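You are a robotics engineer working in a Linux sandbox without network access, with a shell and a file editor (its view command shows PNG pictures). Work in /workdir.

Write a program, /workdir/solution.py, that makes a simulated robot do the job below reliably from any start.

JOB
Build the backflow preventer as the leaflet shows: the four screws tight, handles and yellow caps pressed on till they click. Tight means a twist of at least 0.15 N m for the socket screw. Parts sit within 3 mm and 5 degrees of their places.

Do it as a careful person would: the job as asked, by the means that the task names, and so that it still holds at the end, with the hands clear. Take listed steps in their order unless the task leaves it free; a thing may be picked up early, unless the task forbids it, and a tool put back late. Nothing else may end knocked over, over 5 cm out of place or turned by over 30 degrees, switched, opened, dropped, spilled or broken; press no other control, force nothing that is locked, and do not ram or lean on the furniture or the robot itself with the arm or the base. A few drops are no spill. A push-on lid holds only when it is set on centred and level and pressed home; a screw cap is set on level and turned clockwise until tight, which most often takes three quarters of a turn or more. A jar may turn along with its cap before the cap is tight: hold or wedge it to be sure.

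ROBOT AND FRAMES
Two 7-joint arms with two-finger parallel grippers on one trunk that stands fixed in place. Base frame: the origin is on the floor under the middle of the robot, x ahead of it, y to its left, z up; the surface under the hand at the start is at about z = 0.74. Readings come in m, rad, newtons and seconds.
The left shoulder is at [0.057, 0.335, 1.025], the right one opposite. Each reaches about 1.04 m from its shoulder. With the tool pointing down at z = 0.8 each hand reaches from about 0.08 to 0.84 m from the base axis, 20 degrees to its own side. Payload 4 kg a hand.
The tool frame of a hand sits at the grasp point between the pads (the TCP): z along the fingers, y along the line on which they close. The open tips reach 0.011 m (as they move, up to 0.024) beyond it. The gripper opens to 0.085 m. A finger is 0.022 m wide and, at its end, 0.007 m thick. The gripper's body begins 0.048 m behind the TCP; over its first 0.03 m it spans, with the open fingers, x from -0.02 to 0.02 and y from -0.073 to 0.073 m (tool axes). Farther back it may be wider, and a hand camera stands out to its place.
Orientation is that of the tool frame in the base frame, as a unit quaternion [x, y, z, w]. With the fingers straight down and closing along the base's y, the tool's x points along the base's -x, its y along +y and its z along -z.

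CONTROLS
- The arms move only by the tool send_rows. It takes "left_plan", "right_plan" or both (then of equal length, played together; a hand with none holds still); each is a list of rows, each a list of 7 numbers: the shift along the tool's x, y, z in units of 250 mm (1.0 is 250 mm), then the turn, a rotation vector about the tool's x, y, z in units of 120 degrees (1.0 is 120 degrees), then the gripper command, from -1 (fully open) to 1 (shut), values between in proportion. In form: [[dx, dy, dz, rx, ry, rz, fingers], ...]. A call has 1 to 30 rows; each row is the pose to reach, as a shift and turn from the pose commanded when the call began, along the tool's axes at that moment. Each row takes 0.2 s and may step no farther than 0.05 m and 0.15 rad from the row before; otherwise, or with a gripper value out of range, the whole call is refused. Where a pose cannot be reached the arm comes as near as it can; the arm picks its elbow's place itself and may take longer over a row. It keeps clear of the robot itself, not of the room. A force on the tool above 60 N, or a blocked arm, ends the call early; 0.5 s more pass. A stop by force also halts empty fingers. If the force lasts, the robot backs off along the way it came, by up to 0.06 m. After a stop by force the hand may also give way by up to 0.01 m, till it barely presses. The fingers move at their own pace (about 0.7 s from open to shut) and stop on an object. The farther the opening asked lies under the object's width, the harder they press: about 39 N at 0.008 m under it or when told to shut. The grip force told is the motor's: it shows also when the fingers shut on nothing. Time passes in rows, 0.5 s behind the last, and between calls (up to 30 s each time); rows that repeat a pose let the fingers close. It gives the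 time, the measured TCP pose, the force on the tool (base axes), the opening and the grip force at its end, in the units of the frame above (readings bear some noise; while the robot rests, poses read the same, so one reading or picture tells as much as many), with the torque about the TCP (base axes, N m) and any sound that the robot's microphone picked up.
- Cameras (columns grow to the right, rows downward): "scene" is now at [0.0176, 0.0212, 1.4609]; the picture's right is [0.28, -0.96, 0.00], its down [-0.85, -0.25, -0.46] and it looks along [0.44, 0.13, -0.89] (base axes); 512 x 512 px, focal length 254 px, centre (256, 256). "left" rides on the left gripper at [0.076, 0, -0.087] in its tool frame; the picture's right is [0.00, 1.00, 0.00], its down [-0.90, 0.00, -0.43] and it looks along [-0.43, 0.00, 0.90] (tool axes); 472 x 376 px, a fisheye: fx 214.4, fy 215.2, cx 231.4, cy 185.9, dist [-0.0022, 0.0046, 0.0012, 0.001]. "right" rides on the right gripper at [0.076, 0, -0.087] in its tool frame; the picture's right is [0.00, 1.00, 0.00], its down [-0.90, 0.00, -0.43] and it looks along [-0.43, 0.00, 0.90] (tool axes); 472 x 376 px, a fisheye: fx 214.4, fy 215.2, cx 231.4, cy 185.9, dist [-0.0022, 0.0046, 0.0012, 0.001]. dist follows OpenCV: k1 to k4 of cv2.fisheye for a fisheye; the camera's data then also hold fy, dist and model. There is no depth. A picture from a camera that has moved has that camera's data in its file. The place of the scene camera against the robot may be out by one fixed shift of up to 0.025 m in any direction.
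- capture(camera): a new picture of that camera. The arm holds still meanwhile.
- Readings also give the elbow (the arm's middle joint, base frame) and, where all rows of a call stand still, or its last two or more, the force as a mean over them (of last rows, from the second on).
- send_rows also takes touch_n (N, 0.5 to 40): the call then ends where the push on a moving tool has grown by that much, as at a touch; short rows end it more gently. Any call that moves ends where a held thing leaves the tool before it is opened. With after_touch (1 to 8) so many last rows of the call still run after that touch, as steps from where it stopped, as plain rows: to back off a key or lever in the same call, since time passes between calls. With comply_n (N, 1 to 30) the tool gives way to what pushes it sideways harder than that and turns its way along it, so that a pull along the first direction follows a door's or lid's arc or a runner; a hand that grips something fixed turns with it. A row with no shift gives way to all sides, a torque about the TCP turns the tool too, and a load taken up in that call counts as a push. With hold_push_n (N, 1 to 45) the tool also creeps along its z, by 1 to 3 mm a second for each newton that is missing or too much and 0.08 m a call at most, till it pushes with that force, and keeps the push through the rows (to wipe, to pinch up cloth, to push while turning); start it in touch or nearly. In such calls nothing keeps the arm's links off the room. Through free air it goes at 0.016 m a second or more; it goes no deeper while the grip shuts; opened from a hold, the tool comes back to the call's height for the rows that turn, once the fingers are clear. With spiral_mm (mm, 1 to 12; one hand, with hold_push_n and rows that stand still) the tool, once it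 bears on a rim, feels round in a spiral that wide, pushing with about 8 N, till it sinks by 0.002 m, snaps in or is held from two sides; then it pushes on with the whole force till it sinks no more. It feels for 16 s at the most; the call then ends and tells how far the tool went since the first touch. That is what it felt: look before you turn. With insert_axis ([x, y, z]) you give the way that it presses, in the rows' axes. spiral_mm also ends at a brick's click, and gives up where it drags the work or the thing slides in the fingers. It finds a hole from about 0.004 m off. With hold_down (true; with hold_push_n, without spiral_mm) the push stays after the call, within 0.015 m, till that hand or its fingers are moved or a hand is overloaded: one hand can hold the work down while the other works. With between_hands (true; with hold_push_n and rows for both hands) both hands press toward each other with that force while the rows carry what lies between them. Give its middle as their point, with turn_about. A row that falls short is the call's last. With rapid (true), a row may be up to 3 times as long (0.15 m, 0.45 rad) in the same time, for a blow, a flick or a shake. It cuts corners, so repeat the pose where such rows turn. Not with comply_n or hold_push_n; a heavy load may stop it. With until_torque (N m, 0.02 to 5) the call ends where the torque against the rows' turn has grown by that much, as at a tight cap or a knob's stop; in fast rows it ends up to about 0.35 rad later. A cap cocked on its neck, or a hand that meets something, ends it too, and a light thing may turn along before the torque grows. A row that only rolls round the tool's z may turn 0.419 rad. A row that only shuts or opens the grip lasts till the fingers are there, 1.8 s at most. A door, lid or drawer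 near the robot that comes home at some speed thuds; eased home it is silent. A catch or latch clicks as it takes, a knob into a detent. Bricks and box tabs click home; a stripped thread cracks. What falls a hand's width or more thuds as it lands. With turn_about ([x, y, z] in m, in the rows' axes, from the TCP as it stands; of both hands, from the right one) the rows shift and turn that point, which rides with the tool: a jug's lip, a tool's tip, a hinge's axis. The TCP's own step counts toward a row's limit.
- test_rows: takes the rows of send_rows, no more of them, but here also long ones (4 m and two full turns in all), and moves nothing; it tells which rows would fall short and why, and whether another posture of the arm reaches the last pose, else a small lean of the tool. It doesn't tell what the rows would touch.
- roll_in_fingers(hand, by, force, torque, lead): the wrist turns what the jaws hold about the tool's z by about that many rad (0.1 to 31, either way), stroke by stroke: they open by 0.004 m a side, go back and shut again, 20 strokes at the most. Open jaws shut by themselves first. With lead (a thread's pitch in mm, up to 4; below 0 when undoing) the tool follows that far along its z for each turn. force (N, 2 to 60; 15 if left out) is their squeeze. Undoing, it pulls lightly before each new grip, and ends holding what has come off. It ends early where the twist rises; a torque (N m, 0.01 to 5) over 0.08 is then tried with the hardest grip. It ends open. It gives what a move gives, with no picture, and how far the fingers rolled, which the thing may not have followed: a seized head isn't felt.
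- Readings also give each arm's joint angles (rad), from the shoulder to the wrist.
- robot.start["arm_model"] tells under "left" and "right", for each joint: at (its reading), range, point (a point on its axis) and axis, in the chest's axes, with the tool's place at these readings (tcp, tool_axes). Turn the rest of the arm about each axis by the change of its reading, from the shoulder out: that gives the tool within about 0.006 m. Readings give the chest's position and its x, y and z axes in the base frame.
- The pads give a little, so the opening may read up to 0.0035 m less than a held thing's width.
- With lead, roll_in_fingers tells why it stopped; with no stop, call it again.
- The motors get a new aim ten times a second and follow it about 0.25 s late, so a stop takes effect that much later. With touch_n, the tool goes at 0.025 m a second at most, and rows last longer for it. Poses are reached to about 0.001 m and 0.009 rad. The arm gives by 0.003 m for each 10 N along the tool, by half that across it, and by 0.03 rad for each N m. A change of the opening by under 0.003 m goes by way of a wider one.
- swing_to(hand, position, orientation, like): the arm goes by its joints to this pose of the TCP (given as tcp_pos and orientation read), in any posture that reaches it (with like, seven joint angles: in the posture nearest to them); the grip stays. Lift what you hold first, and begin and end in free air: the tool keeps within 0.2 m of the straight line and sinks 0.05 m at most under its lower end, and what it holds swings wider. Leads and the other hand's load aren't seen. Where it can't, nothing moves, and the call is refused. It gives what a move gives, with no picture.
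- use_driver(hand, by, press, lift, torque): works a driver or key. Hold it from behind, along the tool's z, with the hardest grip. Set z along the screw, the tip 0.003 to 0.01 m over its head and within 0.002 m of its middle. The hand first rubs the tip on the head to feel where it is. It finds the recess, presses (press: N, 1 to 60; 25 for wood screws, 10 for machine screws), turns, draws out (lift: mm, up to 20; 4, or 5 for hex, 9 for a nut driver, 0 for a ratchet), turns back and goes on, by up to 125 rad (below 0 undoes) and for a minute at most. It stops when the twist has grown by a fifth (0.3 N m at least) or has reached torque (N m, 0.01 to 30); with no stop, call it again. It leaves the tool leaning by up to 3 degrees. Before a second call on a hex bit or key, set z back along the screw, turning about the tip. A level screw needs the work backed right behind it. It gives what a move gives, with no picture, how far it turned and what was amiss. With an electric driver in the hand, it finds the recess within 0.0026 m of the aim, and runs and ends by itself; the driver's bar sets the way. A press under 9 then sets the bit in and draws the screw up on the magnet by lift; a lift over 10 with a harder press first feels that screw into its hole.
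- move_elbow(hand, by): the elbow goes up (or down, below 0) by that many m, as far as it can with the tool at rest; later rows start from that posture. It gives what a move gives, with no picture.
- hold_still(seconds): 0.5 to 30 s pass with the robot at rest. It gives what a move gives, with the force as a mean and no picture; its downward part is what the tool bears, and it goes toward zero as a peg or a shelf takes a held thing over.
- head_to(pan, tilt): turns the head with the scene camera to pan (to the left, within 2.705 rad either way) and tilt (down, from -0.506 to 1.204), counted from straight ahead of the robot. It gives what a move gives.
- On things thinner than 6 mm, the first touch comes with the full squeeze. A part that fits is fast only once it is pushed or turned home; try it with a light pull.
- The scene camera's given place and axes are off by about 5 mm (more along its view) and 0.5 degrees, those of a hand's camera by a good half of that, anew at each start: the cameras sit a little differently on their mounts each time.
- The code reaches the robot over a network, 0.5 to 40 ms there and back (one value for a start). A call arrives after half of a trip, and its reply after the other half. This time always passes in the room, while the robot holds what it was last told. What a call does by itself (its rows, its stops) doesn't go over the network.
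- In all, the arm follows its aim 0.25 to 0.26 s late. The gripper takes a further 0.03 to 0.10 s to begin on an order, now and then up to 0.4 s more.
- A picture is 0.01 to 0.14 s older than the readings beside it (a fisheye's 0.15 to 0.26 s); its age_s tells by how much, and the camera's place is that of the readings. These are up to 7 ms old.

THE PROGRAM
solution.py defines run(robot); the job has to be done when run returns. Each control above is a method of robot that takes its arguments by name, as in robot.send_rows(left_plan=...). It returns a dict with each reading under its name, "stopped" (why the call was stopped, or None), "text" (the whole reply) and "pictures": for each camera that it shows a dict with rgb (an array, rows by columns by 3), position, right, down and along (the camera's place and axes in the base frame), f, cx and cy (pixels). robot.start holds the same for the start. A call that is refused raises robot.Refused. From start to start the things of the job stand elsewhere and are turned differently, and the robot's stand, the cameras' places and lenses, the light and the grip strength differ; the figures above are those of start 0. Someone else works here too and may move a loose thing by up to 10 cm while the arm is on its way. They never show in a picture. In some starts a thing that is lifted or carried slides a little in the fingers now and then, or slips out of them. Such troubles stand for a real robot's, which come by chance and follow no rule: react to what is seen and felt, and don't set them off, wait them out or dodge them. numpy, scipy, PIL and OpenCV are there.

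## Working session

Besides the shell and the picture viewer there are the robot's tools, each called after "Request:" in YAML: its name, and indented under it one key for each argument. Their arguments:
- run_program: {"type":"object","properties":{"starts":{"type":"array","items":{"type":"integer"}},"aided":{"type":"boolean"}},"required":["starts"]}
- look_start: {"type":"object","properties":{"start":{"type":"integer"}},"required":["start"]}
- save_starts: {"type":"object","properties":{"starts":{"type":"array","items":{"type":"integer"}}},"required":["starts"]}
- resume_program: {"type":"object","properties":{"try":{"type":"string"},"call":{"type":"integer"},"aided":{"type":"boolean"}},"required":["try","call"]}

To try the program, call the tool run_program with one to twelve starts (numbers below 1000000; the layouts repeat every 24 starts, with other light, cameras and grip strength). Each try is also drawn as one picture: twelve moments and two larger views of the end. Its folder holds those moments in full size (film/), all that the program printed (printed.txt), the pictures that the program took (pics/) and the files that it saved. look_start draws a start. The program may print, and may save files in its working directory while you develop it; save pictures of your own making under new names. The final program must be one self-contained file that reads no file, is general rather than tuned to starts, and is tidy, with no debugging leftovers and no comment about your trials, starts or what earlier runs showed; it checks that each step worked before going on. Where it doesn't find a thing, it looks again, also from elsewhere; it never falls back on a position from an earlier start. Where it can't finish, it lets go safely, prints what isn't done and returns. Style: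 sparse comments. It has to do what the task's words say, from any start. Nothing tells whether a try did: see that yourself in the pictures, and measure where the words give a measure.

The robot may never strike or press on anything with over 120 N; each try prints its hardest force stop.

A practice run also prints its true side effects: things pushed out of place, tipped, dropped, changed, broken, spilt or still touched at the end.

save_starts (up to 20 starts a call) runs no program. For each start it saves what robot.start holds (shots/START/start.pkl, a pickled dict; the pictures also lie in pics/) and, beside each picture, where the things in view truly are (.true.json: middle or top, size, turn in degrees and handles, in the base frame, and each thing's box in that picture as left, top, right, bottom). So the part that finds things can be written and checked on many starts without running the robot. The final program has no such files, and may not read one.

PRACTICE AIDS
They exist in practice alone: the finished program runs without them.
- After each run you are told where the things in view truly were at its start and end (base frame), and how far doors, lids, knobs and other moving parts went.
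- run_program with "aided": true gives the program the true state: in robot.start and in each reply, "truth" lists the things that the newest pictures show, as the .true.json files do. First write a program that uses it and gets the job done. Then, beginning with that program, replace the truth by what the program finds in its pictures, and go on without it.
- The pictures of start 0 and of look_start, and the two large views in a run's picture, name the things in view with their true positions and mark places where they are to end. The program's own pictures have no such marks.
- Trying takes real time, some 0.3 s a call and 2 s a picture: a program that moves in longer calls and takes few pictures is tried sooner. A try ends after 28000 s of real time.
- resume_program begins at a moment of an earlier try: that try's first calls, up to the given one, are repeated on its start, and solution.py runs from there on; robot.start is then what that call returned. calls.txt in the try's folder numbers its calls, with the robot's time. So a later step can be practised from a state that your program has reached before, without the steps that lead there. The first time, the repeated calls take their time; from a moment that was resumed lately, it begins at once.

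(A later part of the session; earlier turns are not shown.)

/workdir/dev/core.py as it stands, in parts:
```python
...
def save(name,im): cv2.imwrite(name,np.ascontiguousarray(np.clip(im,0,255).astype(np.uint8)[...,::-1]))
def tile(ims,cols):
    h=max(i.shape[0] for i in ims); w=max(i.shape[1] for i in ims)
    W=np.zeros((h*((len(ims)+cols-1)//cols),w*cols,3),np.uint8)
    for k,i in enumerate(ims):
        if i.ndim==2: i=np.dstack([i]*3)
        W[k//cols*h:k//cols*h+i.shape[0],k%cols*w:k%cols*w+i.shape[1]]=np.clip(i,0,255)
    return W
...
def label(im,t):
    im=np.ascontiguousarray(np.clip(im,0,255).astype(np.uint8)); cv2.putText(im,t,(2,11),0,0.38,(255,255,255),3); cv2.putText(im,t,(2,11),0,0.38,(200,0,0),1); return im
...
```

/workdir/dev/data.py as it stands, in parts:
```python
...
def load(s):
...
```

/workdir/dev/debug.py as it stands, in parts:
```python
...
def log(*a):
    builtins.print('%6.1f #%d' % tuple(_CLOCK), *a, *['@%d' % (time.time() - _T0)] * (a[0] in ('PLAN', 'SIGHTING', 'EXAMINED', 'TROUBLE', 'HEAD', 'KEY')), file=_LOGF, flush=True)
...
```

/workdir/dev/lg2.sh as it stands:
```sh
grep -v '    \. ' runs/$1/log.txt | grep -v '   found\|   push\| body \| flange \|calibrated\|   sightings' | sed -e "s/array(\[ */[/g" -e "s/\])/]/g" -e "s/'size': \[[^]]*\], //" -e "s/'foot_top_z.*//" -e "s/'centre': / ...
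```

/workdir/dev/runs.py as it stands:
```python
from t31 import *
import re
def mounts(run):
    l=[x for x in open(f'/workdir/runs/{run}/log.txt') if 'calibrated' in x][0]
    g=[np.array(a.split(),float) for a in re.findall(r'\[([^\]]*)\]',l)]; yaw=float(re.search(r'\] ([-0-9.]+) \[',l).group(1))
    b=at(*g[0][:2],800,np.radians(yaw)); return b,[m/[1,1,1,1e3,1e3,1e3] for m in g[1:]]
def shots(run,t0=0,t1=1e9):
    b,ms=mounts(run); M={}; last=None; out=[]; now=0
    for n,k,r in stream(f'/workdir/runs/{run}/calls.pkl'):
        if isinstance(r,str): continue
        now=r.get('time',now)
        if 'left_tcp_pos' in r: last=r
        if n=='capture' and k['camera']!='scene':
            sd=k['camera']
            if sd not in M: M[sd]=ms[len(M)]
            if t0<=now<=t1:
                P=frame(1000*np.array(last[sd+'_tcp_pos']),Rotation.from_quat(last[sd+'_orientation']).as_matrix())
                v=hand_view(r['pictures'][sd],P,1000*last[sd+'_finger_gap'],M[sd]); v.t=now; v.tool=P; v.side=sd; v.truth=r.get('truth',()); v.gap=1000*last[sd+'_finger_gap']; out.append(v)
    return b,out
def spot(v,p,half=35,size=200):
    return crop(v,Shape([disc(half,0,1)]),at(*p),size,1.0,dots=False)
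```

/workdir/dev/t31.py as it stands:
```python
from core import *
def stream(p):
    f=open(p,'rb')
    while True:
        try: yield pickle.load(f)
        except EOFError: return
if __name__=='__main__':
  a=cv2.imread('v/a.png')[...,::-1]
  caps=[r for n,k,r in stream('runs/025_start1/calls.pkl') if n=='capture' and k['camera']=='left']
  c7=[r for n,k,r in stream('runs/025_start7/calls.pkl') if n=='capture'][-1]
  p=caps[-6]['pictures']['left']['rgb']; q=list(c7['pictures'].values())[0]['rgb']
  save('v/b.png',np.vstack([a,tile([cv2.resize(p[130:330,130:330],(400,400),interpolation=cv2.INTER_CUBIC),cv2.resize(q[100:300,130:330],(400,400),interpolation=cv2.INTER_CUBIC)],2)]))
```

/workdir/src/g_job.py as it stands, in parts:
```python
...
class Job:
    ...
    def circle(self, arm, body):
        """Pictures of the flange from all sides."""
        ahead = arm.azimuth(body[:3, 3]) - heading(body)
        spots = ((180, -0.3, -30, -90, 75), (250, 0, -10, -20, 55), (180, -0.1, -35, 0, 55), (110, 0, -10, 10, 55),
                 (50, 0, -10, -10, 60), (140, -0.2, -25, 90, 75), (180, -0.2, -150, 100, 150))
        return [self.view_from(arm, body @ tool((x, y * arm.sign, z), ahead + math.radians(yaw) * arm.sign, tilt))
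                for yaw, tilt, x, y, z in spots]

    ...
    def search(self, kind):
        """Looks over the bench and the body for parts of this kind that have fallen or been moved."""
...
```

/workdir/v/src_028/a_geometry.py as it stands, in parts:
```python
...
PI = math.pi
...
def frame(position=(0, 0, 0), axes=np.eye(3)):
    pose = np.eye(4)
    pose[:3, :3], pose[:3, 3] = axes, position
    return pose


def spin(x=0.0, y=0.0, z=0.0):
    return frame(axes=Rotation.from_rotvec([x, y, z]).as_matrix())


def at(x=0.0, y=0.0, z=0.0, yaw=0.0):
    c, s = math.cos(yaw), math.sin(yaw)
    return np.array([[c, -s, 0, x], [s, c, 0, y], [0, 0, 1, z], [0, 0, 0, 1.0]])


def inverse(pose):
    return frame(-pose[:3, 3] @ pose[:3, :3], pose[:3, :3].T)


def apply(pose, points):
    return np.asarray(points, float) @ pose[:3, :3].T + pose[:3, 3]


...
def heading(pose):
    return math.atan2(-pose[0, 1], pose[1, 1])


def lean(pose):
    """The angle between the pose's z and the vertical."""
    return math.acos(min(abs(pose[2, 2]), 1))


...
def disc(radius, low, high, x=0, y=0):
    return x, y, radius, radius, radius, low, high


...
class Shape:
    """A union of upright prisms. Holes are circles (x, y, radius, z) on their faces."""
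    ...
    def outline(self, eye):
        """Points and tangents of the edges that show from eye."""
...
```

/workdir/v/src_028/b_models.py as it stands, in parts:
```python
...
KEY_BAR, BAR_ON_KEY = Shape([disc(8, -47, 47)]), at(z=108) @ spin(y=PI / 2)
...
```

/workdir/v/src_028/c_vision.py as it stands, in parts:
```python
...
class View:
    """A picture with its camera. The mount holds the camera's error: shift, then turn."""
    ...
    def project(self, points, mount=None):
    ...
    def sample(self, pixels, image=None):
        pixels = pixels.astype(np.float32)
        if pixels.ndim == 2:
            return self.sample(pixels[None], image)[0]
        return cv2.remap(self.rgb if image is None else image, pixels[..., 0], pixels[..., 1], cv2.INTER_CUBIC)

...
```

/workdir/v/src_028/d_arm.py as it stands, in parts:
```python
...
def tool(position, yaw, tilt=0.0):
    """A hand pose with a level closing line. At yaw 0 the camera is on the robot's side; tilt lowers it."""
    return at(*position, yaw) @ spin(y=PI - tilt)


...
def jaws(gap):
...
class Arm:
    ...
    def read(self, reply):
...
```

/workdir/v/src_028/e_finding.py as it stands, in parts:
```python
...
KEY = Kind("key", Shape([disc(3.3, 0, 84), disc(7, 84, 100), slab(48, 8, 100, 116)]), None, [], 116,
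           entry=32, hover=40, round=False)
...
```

```bash
cd /workdir && export OMP_NUM_THREADS=1 OPENBLAS_NUM_THREADS=1 && for s in 36 37 38 39 40 41 42 43 44 45 46 47; do echo -n "$s: "; grep -h "twist 0.19" runs/028_start$s/log.txt | awk '{printf "%s/%s/%s ", $5,$6,$7}'; grep -c TROUBLE runs/028_start$s/log.txt; done; grep -A16 "   bar" runs/028_start45/log.txt | cut -c1-220 | head -24; cat > dev/w10.py <<'EOF'
from runs import *
ims=[]
for run,t0,t1 in (('028_start38',1455,1485),('028_start45',1118,1142)):
    b,V=shots(run,t0,t1)
    for v in V:
        print(run,v.t,v.tool[:3,3],[(x['name'],x['centre'],x['yaw'],x['tilt']) for x in v.truth if 'key' in x['name']])
        ims.append(label(v.rgb,f'{run} {v.t}'))
save('w1.png',tile(ims,4))
EOF
python3 dev/w10.py
```

```text
36: True/0.02/35.0 True/-0.04/34.9 True/-0.08/34.7 True/-0.03/35.0 1
37: False/0.01/22.6 False/0.09/23.2 False/0.1/22.9 False/0.06/23.2 False/0.03/22.7 False/0.08/22.8 False/0.04/22.9 False/0.08/22.4 False/0.04/22.4 False/0.05/22.6 False/0.05/22.8 False/0.1/22.8 1
38: False/0.06/25.9 True/-0.03/26.0 True/-0.07/26.0 False/0.12/25.5 False/0.13/25.7 False/0.11/25.8 False/0.04/26.3 False/0.03/25.9 True/0.0/26.0 4
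39: False/0.04/30.2 True/-0.01/30.1 False/0.0/31.2 True/0.01/30.3 False/0.06/30.3 False/0.04/30.6 False/0.07/31.3 False/0.09/30.8 False/0.07/30.6 True/-0.01/31.0 0
40: True/-0.02/31.2 True/-0.1/30.7 True/-0.03/30.5 True/-0.06/31.0 0
41: True/-0.04/40.5 True/-0.02/40.8 True/-0.09/40.5 True/-0.03/40.1 0
42: 2
43: True/-0.03/32.9 True/-0.07/33.0 True/-0.02/32.9 True/-0.06/32.8 0
44: False/0.01/19.7 False/0.05/19.1 False/0.03/19.8 False/0.0/19.5 False/-0.01/19.8 False/0.03/19.8 False/0.05/19.0 False/0.07/19.2 False/0.06/20.0 False/0.04/19.9 False/0.05/19.4 False/0.0/20.2 7
45: False/0.06/22.8 False/0.07/22.9 False/0.05/23.3 False/0.04/22.9 True/0.06/22.5 False/0.09/23.0 False/0.04/23.0 False/0.05/22.4 False/0.06/23.1 False/0.04/22.8 False/0.03/23.1 3
46: True/-0.05/38.8 True/-0.04/38.5 True/-0.04/39.2 True/-0.06/38.8 0
47: True/-0.01/28.2 True/0.01/29.0 False/0.05/28.7 True/-0.02/28.5 True/-0.04/28.3 1
1125.4 #517    bar [ 2.04 -0.35 -0.44] [577.38 249.32 750.  ]
1128.6 #518     . send_rows l 10 {'touch_n': 5} [574.3 250.6 863.1] gap 34.0 grip 0.1 F [-0.4, 0.0, -0.1] T [-0.01, 0.0, 0.01] q [-0.06  0.71 -0.35  1.5   0.28  0.98  0.03] 
1129.3 #519     . send_rows l 1  [575.2 251.8 864.5] gap 34.0 grip 0.0 F [0.6, 0.5, 0.8] T [0.01, 0.01, -0.03] q [-0.06  0.71 -0.35  1.5   0.27  0.98  0.03] 
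1130.1 #520     . send_rows l 1  [576.6 250.8 863.4] gap 34.0 grip 0.1 F [0.4, -0.3, -0.2] T [0.02, 0.0, 0.01] q [-0.06  0.71 -0.35  1.49  0.28  0.98  0.03] 
1130.8 #521     . send_rows l 1  [576.2 250.8 864.5] gap 34.0 grip 0.0 F [-0.1, 0.4, -0.5] T [-0.03, 0.02, 0.02] q [-0.06  0.71 -0.35  1.49  0.27  0.99  0.03] 
1131.7 #522     . send_rows l 1  [576.2 250.7 864.7] gap 15.6 grip 22.9 F [0.0, -0.1, 0.6] T [-0.02, 0.02, -0.02] q [-0.06  0.71 -0.35  1.49  0.28  0.99  0.04] 
1135.0 #523     . send_rows l 14  [577.2 250.3 913.7] gap 15.9 grip 23.0 F [0.5, 0.5, -1.0] T [0.0, 0.0, -0.02] q [-0.07  0.65 -0.37  1.42  0.25  1.11  0.06] 
1136.6 #524     . send_rows l 5  [578.4 248.2 992.7] gap 15.9 grip 22.6 F [0.7, 0.1, -1.0] T [0.0, 0.03, 0.0] q [-0.06  0.58 -0.38  1.27  0.21  1.32  0.09] 
1138.7 #525     . send_rows l 8  [476.3  98.4 965.6] gap 15.9 grip 23.0 F [-0.6, 0.3, -0.6] T [-0.04, 0.01, -0.03] q [ 0.33  0.48 -0.28  1.51  0.14  1.17 -0.77] 
1139.9 #526     . send_rows l 3  [477.2  98.2 954.8] gap 15.9 grip 22.7 F [-0.1, -0.3, -1.3] T [0.03, 0.02, 0.02] q [ 0.33  0.5  -0.28  1.53  0.15  1.14 -0.77] 
1139.9 #527     . capture left
1139.9 #527    in hand key [ -0.08  -0.11 -21.89] match 0.54 worth 0.49 still 0.27
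1139.9 #527 SLID
1142.5 #528     . send_rows l 5  [469.8  98.4 955.9] gap 15.9 grip 22.7 F [0.2, -0.4, -0.1] T [0.02, 0.03, -0.02] q [ 0.58  0.32 -0.15  1.88  0.5   0.75 -1.19] 
1143.4 #529     . send_rows l 2  [470.9  96.3 944.2] gap 15.9 grip 22.8 F [-0.7, 0.6, 2.4] T [0.09, -0.16, 0.06] q [ 0.6   0.34 -0.13  1.89  0.53  0.73 -1.23] 
1144.5 #530     . send_rows l 9 {'touch_n': 4} [470.3  97.5 943.9] gap 15.9 grip 22.8 F [-0.1, 0.3, -0.2] T [0.03, -0.07, 0.03] q [ 0.59  0.34 -0.13  1.89  0.52  0.72 -1.21] stopped in row 3 (left hand): the force on the
1145.5 #531     . send_rows l 1  [471.1  98.3 941.8] gap 15.9 grip 23.0 F [1.4, 1.1, -0.6] T [0.03, -0.07, 0.04] q [ 0.58  0.34 -0.14  1.89  0.51  0.72 -1.19] 
--
1377.9 #645    bar [2.89 2.3  1.24] [577.06 249.69 750.  ]
1381.1 #646     . send_rows l 11 {'touch_n': 5} [572.4 248.5 863.5] gap 34.0 grip 0.1 F [0.0, -0.1, 0.0] T [0.0, 0.0, -0.03] q [-0.02  0.69 -0.28  1.51  0.22  0.96  0.04] 
1381.9 #647     . send_rows l 1  [574.8 247.9 864. ] gap 34.0 grip 0.0 F [0.0, 0.3, -0.3] T [0.02, -0.01, -0.03] q [-0.01  0.7  -0.28  1.49  0.22  0.98  0.03] 
1382.6 #648     . send_rows l 1  [573.5 247.3 863.8] gap 34.0 grip 0.1 F [0.6, -0.7, 0.5] T [0.01, 0.04, -0.03] q [-0.01  0.7  -0.28  1.5   0.22  0.98  0.03] 
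1383.3 #649     . send_rows l 1  [573.4 248.7 864.1] gap 34.0 grip 0.0 F [-0.1, -0.2, -0.3] T [0.03, 0.0, -0.01] q [-0.01  0.7  -0.28  1.5   0.22  0.98  0.03] 
1384.5 #650     . send_rows l 1  [573.4 248.7 864.1] gap 0.0 grip 18.4 F [0.6, 0.1, -0.4] T [0.0, 0.0, -0.03] q [-0.01  0.7  -0.28  1.5   0.22  0.98  0.03] 
028_start38 1455.1 [577.5 -68.3 840.5] []
028_start38 1469.4 [600.9 223.2 913.7] [('tee hex key', [0.6, 0.224, 0.808], 9.0, 0), ('key block', [0.6, 0.224, 0.761], 9.0, 0)]
028_start38 1469.4 [600.9 223.2 913.7] [('tee hex key', [0.6, 0.224, 0.808], 9.0, 0), ('key block', [0.6, 0.224, 0.761], 9.0, 0)]
028_start38 1481.6 [612.6  47.5 954.3] [('tee hex key', [0.612, 0.048, 0.894], 11.0, 3), ('key block', [0.601, 0.224, 0.761], 9.0, 0)]
028_start45 1118.5 [477.9 -17.3 842.3] []
028_start45 1125.4 [578.1 249.7 913.8] [('tee hex key', [0.577, 0.249, 0.808], -22.0, 0)]
028_start45 1125.4 [578.1 249.7 913.8] [('tee hex key', [0.577, 0.249, 0.808], -22.0, 0)]
028_start45 1139.9 [477.2  98.2 954.8] [('tee hex key', [0.478, 0.098, 0.884], 7.0, 1)]
```

View /workdir/w1.png

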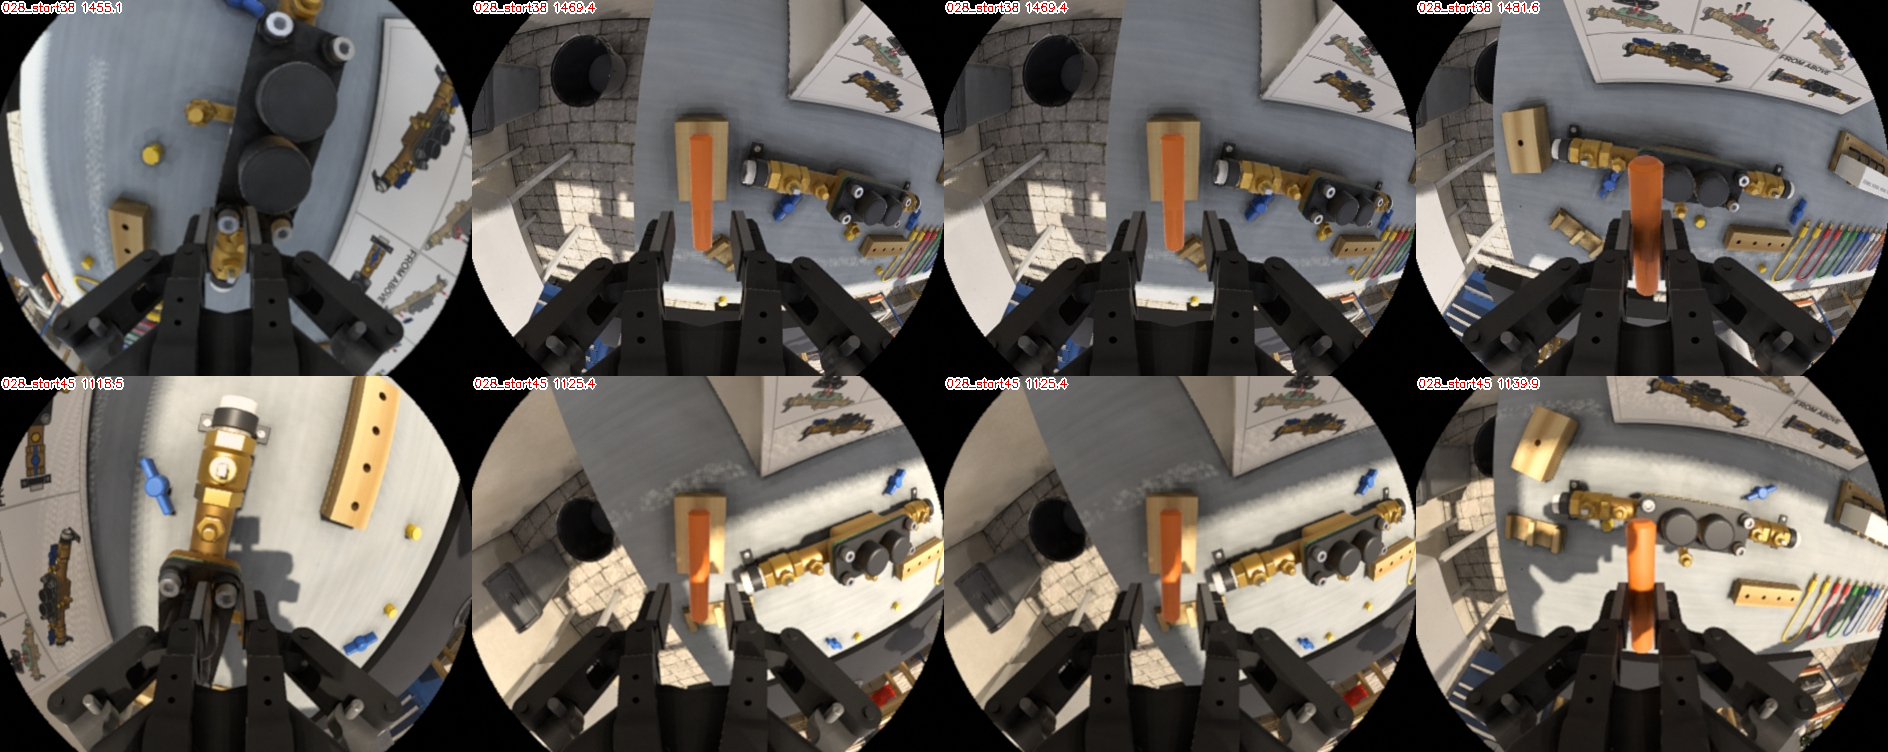

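```bash
cd /workdir && export OMP_NUM_THREADS=1 OPENBLAS_NUM_THREADS=1 && for s in 37 44; do echo == $s; bash dev/lg2.sh 028_start$s 200 | grep -i "key\|bar\|SLID\|TROUBLE" | head -40; done; for s in 36 47; do bash dev/lg2.sh 028_start$s 200 | grep -i "SLID\|TROUBLE\|in hand"; done; ls runs | grep "^026"; for s in 36 37 38 39 40 41 42 43 44 45 46 47; do echo -n "$s: "; awk '/PLAN/{k=$4; f=1} / push /{if(f){printf "%s %s | ", substr(k,1,2), $4; f=0}}' runs/028_start$s/log.txt; echo; done
```

```text
== 37
 167.1 TROUBLE the fingers missed the seat @468
1241.8 KEY left cost 0.0 tilt 0.00 @2183
1254.5 bar [ 1.16 -0.37 -0.71] [637.05 302.57 750. ]
1267.5 in hand key [-3.1 0.95 1.1 ] match 0.75 worth 0.73 still 0.72
1273.3 key -4.6 -4.7 [ 1.18 -0.2 ] [0.5 0.8 0.7] True 0.22 -0.01
1274.7 key tight (68.0, 0.808)
1278.8 in hand key [-1.72 -0.02 0.73] match 0.72 worth 0.71 still 0.69
1286.8 key 0.1 -1.0 [-0.1 -0.68] [1.2 0.5 0.2] False 1.30 -0.03
1296.1 key -1.1 -4.1 [ 0.94 -0.32] [-0.1 0.1 0.1] True 0.78 0.04
1297.4 key tight (-153.0, 0.808)
1301.5 in hand key [-1.41 0.5 1.85] match 0.73 worth 0.73 still 0.72
1307.9 key -4.7 -4.7 [0.71 0.32] [-0.1 0. 0.3] True 0.21 0.01
1309.2 key tight (131.0, 0.808)
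1313.4 in hand key [-2.13 0.44 0.81] match 0.75 worth 0.74 still 0.73
1321.3 key -1.1 -4.0 [ 0.27 -0.06] [-0.8 -0.1 -0.4] True 1.01 0.01
1322.6 key tight (13.0, 0.808)
1329.5 in hand key [-1.68 0.14 1.99] match 0.73 worth 0.73 still 0.70
== 44
 292.5 TROUBLE something is in the hand's way @682
1261.1 KEY left cost 0.7 tilt 0.15 @2007
1268.3 bar [ 1.54 -0.11 -0.08] [641.07 307.24 750. ]
1280.5 in hand key [-0.88 -0.19 3.6 ] match 0.70 worth 0.70 still 0.68
1288.4 key 0.3 0.1 [-1.71 1.02] [-0.3 -0.5 3.3] False 1.30 0.02
1296.7 key -4.6 -4.6 [0.34 0.07] [0.3 0.3 0.6] True 0.23 0.01
1298.0 key tight (74.0, 0.808)
1301.9 in hand key [-0.25 0.29 5.36] match 0.68 worth 0.68 still 0.70
1308.2 key -4.7 -4.7 [ 0.35 -0.25] [ 0. -0.5 2.2] True 0.12 0.01
1309.5 key tight (-50.0, 0.808)
1313.0 in hand key [ 0. -0.1 5.22] match 0.71 worth 0.71 still 0.71
1319.2 key -1.1 -3.7 [ 0.24 -0.37] [-0.3 0.2 -0.6] True 0.36 0.02
1320.5 key tight (6.0, 0.808)
1324.2 in hand key [-0.72 -0.57 2.71] match 0.73 worth 0.72 still 0.71
1332.2 key -1.0 -3.7 [0.28 0.12] [-0.4 -1.1 -0.7] True 1.08 0.01
1333.5 key tight (13.0, 0.808)
1339.7 in hand key [-1.64 0.63 2.49] match 0.74 worth 0.74 still 0.71
1473.2 TROUBLE no hand can take a cap to its place @2312
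1776.2 TROUBLE no hand can take a cap to its place @2767
1887.0 TROUBLE no hand can take a cap to its place @3036
2031.0 TROUBLE no hand can take a cap to its place @3328
2172.0 TROUBLE no hand can take a cap to its place @3621
2315.3 TROUBLE no hand can take a cap to its place @3953
 141.1 TROUBLE the fingers missed the seat @435
1401.6 TROUBLE something is in the hand's way @2203
026_start12
026_start13
026_start15
026_start16
026_start17
026_start19
026_start21
026_start23
026_start24
026_start26
026_start33
026_start34
36: se 7.6 | se 9.0 | po 8.6 | po 10.1 | ga 8.6 | co 4.2 | sc 14.5 | sc 15.8 | sc 14.5 | sc 15.8 | ha 7.6 | ha 8.2 | ca 7.9 | ca 8.5 | ca 7.4 | 
37: se 10.0 | se 8.6 | po 9.8 | po 8.8 | ga 6.9 | co 4.6 | sc 15.0 | sc 15.9 | sc 14.4 | sc 15.1 | ha 7.0 | ha 7.3 | ca 8.3 | ca 8.4 | ca 7.8 | 
38: se 8.9 | se 8.2 | po 9.4 | po 9.8 | ga 8.0 | sc 15.8 | sc 15.2 | sc 16.1 | sc 17.1 | 
39: se 7.8 | se 8.0 | po 9.1 | po 8.3 | ga 7.2 | co 4.5 | sc 14.4 | sc 15.0 | sc 15.2 | sc 14.9 | ha 7.2 | ha 7.9 | ca 8.3 | ca 7.9 | ca 7.3 | 
40: se 7.4 | se 9.8 | po 11.3 | po 10.2 | ga 9.6 | co 5.0 | sc 15.1 | sc 15.1 | sc 13.8 | sc 16.6 | ha 7.4 | ha 8.7 | ca 7.4 | ca 7.6 | ca 6.7 | 
41: se 7.5 | se 9.3 | po 8.2 | po 8.9 | ga 8.8 | co 4.4 | sc 14.9 | sc 14.9 | sc 15.7 | sc 14.8 | ha 7.5 | ha 7.3 | ca 8.4 | ca 8.4 | ca 8.1 | 
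42: se 7.4 | se 9.3 | po 9.6 | po 9.9 | ga 7.4 | 
43: se 9.5 | se 6.9 | po 10.0 | po 10.0 | ga 7.9 | co 4.2 | sc 15.2 | sc 14.7 | sc 14.5 | sc 14.4 | ha 6.8 | ha 7.6 | ca 8.4 | ca 8.3 | ca 7.2 | 
44: se 8.5 | se 7.7 | po 9.0 | po 9.7 | ga 7.4 | co 4.8 | sc 15.8 | sc 14.5 | sc 15.4 | sc 14.8 | ha 6.7 | ha 8.2 | ca 7.1 | ca 7.7 | 
45: se 7.5 | se 9.8 | po 9.0 | po 9.3 | ga 8.9 | co 4.9 | sc 14.6 | sc 14.6 | sc 14.8 | sc 15.4 | 
46: se 7.9 | se 9.1 | po 10.3 | po 8.5 | ga 7.2 | co 4.7 | sc 16.1 | sc 14.6 | sc 14.8 | sc 15.6 | ha 7.1 | ha 8.7 | ca 8.9 | ca 8.2 | ca 8.6 | 
47: se 9.5 | se 9.0 | po 8.9 | po 9.5 | ga 7.7 | co 4.0 | sc 15.9 | sc 14.0 | sc 16.3 | sc 15.6 | ha 8.7 | ha 10.1 | ca 8.7 | ca 8.0 | ca 8.1 | 
```

```bash
cd /workdir && export OMP_NUM_THREADS=1 OPENBLAS_NUM_THREADS=1 && bash dev/lg2.sh 028_start38 200 | sed -n '/PLAN cover/,/PLAN screw/p'; cat > dev/k1.py <<'EOF'
from runs import *
import os
def keyshots():
    if os.path.exists('cache/key.pkl'): return pickle.load(open('cache/key.pkl','rb'))
    out=[]
    for run in ['028_start%d'%s for s in (37,38,44,45)]+['026_start%d'%s for s in (12,13,15,16,17,19,21,23,24,26,33,34)]:
        L=open(f'runs/{run}/log.txt').read()
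        if ' KEY ' not in L: continue
        t0=float(re.search(r'([0-9.]+) #\d+ KEY',L).group(1)); b,V=shots(run,t0)
        for v in V:
            T=[x for x in v.truth if x['name']=='tee hex key']
            if 13<v.gap<18 and T and np.linalg.norm(np.array(T[0]['centre'])*1000-v.tool[:3,3])<90:
                out.append((run,v.t,dict(rgb=v.rgb.astype(np.uint8)),v.__dict__.copy(),T[0]))
                out[-1][3].pop('blockers')
    pickle.dump(out,open('cache/key.pkl','wb')); return out
def mk(d):
    v=View.__new__(View); v.__dict__.update(d); v.blockers=[(Shape(jaws(v.gap)),v.tool)]; return v
if __name__=='__main__':
    for run,t,_,d,T in keyshots():
        print(run,t,'lean %.1f'%np.degrees(lean(d['tool'])),apply(inverse(d['tool']),np.array(T['centre'])*1000).round(1),T['tilt'],T['size'],T.get('foot_top_z'))
EOF
python3 dev/k1.py
```

```text
 400.5 PLAN cover right cost 1.4 tilt 0.00 w 56+14 [-183.04 30.1 -60. ] -> [0. 0. 3.] tilt 0.00 @804
 410.1 close look 0.69 [-0.55 -0.18] -0.1
 424.4 TROUBLE the cover slipped out of the fingers @840
 445.9 SIGHTING cover 0.71 [594.87 -9.8 818.56] [ 0. -0. 1.] @961
 prop 0.52/1194 [594.8 -9.7 818.6] 1.00 
 prop 0.30/1213 [595.9 -8.5 822.2] 1.00 
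 prop 0.24/1084 [598.8 -9.8 817.2] 0.95 
 prop 0.20/1107 [596.3 -8.7 819.5] 0.93 
 prop 0.18/1207 [601.4 -9.6 826.2] 0.90
 501.5 EXAMINED cover 4 ([594.84, -9.69, 818.62], [0., -0., 1.]) TRUE {[0.595, -0.01, 0.819], 'yaw': 90.0, 'tilt': 0, 
 501.5 PLAN screw right cost 0.1 tilt 0.00 w 13+14 [-169.32 -33. -60. ] -> [18. 58. -1.] tilt 0.00 @1087
028_start37 1267.5 lean 0.3 [-2.  -0.6 55.9] 0 [0.096, 0.016, 0.116] [0.84, 0.956]
028_start37 1274.7 lean 0.5 [-1.7  0.4 56.1] 0 [0.096, 0.016, 0.116] [0.833, 0.949]
028_start37 1278.8 lean 0.5 [-1.8 -0.4 56.3] 0 [0.096, 0.016, 0.116] [0.841, 0.957]
028_start37 1297.4 lean 0.6 [-1.7 -0.2 56.4] 0 [0.096, 0.016, 0.116] [0.833, 0.949]
028_start37 1301.5 lean 0.2 [-1.8 -0.2 56.2] 0 [0.096, 0.016, 0.116] [0.84, 0.956]
028_start37 1309.2 lean 0.4 [-1.2 -0.  55.6] 0 [0.096, 0.016, 0.116] [0.832, 0.949]
028_start37 1313.4 lean 0.4 [-1.1 -0.3 56.4] 0 [0.096, 0.016, 0.116] [0.841, 0.958]
028_start37 1322.6 lean 0.6 [-1.3 -0.5 55.7] 0 [0.096, 0.016, 0.116] [0.832, 0.949]
028_start37 1329.5 lean 0.6 [-1.7 -0.1 56.3] 0 [0.096, 0.016, 0.116] [0.798, 0.915]
028_start38 1481.6 lean 0.3 [-0.4 -0.4 60.3] 3 [0.096, 0.016, 0.116] [0.834, 0.955]
028_start38 1801.8 lean 9.5 [ 5.7  0.1 62.6] 12 [0.096, 0.016, 0.116] [0.781, 0.914]
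028_start38 1836.9 lean 9.7 [ 5.2 -0.4 63.3] 13 [0.096, 0.016, 0.116] [0.781, 0.916]
028_start38 1906.8 lean 9.4 [ 5.1  0.1 62.9] 13 [0.096, 0.016, 0.116] [0.782, 0.916]
028_start38 1938.8 lean 9.7 [ 5.1  0.2 62.7] 13 [0.096, 0.016, 0.116] [0.781, 0.916]
028_start44 1280.5 lean 8.6 [-9.3 -0.2 55.4] 0 [0.096, 0.016, 0.116] [0.84, 0.957]
028_start44 1298.0 lean 8.8 [-8.4  0.3 54.1] 0 [0.096, 0.016, 0.116] [0.833, 0.949]
028_start44 1301.9 lean 8.8 [-9.1  0.5 54.4] 0 [0.096, 0.016, 0.116] [0.842, 0.958]
028_start44 1309.5 lean 8.7 [-8.5 -0.2 55. ] 0 [0.096, 0.016, 0.116] [0.832, 0.948]
028_start44 1313.0 lean 8.9 [-8.6 -0.1 54.4] 0 [0.096, 0.016, 0.116] [0.841, 0.957]
028_start44 1320.5 lean 8.7 [-8.2  0.4 54.8] 0 [0.096, 0.016, 0.116] [0.833, 0.949]
028_start44 1324.2 lean 8.6 [-8.4 -0.2 55.5] 0 [0.096, 0.016, 0.116] [0.841, 0.958]
028_start44 1333.5 lean 8.5 [-8.4 -0.1 54.4] 0 [0.096, 0.016, 0.116] [0.834, 0.95]
028_start44 1339.7 lean 8.7 [-8.2  0.4 55.3] 0 [0.096, 0.016, 0.116] [0.798, 0.914]
028_start45 1139.9 lean 0.3 [ 0.6  0.6 70.8] 1 [0.096, 0.016, 0.116] [0.826, 0.942]
026_start15 1115.7 lean 0.1 [-0.5 -0.5 56.1] 0 [0.096, 0.016, 0.116] [0.75, 0.866]
026_start15 1124.6 lean 0.4 [-0.6 -0.3 55.4] 0 [0.096, 0.016, 0.116] [0.837, 0.954]
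026_start15 1158.4 lean 0.5 [-0.5  0.1 67.4] 0 [0.096, 0.016, 0.116] [0.821, 0.938]
026_start15 1163.1 lean 0.6 [-0.5  0.2 67. ] 0 [0.096, 0.016, 0.116] [0.831, 0.947]
026_start15 1194.8 lean 0.2 [ 0.8 -0.1 66.6] 1 [0.096, 0.016, 0.116] [0.821, 0.939]
026_start15 1199.6 lean 0.3 [ 0.1  0.2 67. ] 1 [0.096, 0.016, 0.116] [0.831, 0.948]
026_start15 1204.7 lean 0.5 [-0.   0.1 66.8] 1 [0.096, 0.016, 0.116] [0.822, 0.939]
026_start15 1209.4 lean 0.2 [-0.1 -0.6 67. ] 1 [0.096, 0.016, 0.116] [0.83, 0.947]
026_start15 1386.5 lean 8.2 [-58.6  16.4 -27.5] 10 [0.096, 0.016, 0.116] [0.819, 0.937]
026_start15 1464.1 lean 7.8 [-58.8  18.1 -28.2] 9 [0.096, 0.016, 0.116] [0.818, 0.938]
026_start15 1542.6 lean 7.9 [-59.2  15.8 -28.2] 9 [0.096, 0.016, 0.116] [0.818, 0.937]
026_start15 1625.0 lean 7.8 [-62.1  11.3 -27.6] 9 [0.096, 0.016, 0.116] [0.817, 0.939]
026_start15 1709.4 lean 0.2 [ 36.3  63.7 -32.9] 8 [0.096, 0.016, 0.116] [0.818, 0.938]
026_start15 1783.1 lean 0.5 [-39.   12.2 -26. ] 10 [0.096, 0.016, 0.116] [0.819, 0.937]
026_start15 1862.1 lean 0.6 [-35.4  16.9 -26. ] 9 [0.096, 0.016, 0.116] [0.819, 0.937]
026_start15 1941.7 lean 0.1 [ 43.8  54.6 -31.7] 8 [0.096, 0.016, 0.116] [0.818, 0.938]
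026_start17 1137.1 lean 0.2 [-1.5 -0.5 56.6] 0 [0.096, 0.016, 0.116] [0.75, 0.866]
026_start17 1146.0 lean 0.3 [-1.1 -0.2 56.7] 0 [0.096, 0.016, 0.116] [0.842, 0.958]
026_start17 1152.3 lean 0.5 [-1.3 -0.3 56.3] 1 [0.096, 0.016, 0.116] [0.833, 0.95]
026_start17 1157.0 lean 0.2 [-1.1  0.5 56.5] 0 [0.096, 0.016, 0.116] [0.841, 0.957]
026_start17 1173.4 lean 0.5 [ 0.  -0.3 57. ] 2 [0.096, 0.016, 0.116] [0.798, 0.917]
026_start24 1048.8 lean 0.0 [ 0.   0.1 56.1] 0 [0.096, 0.016, 0.116] [0.75, 0.866]
026_start24 1057.2 lean 0.4 [ 0.2  0.1 56.4] 1 [0.096, 0.016, 0.116] [0.841, 0.958]
026_start24 1065.6 lean 0.4 [ 0.8 -0.4 59.3] 0 [0.096, 0.016, 0.116] [0.82, 0.936]
026_start24 1302.2 lean 0.5 [ 53.9 -48.  -29.4] 8 [0.096, 0.016, 0.116] [0.813, 0.942]
026_start26 1244.2 lean 34.4 [-28.5  -0.3  47.7] 0 [0.096, 0.016, 0.116] [0.75, 0.866]
026_start26 1253.6 lean 34.5 [-29.2   0.4  47.9] 2 [0.096, 0.016, 0.116] [0.839, 0.959]
026_start26 1271.0 lean 33.9 [-29.7   0.4  47.9] 1 [0.096, 0.016, 0.116] [0.831, 0.949]
026_start26 1276.4 lean 34.2 [-29.1   0.6  47.9] 1 [0.096, 0.016, 0.116] [0.839, 0.957]
```

```bash
cd /workdir && export OMP_NUM_THREADS=1 OPENBLAS_NUM_THREADS=1 && cat > dev/k2.py <<'EOF'
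from k1 import *
S=keyshots(); ims=[]
for i,pitch in ((0,0),(9,3),(9,-3),(14,None),(23,0),(25,0),(27,0),(-3,None)):
    run,t,_,d,T=S[i]; v=mk(d); c=apply(inverse(v.tool),np.array(T['centre'])*1000)
    R=(inverse(v.tool)@at(yaw=heading(v.tool)+PI))[:3,:3]
    up=v.tool[2,:3]; ang=math.atan2(-up[0],-up[2]) if pitch is None else np.radians(pitch)
    held=frame(c*(1,0,1))@spin(y=PI+ang)@at(z=-58)
    u=np.arange(0,110,0.2)+177; w=np.arange(0,190,0.2)+125
    im=np.ascontiguousarray(np.clip(v.sample(np.dstack(np.meshgrid(u,w))),0,255).astype(np.uint8))
    sh=Shape([disc(8,-48,48)]); P=v.tool@held@BAR_ON_KEY
    for p in v.project(apply(P,v.outline(sh,P)[0])): cv2.circle(im,(int((p[0]-177)*5),int((p[1]-125)*5)),1,(0,255,255),-1)
    ims.append(label(im[:,130:420],f'{run} {t} {pitch}'))
save('w1.png',tile(ims,8))
EOF
python3 dev/k2.py
```

```text
(no output)
```

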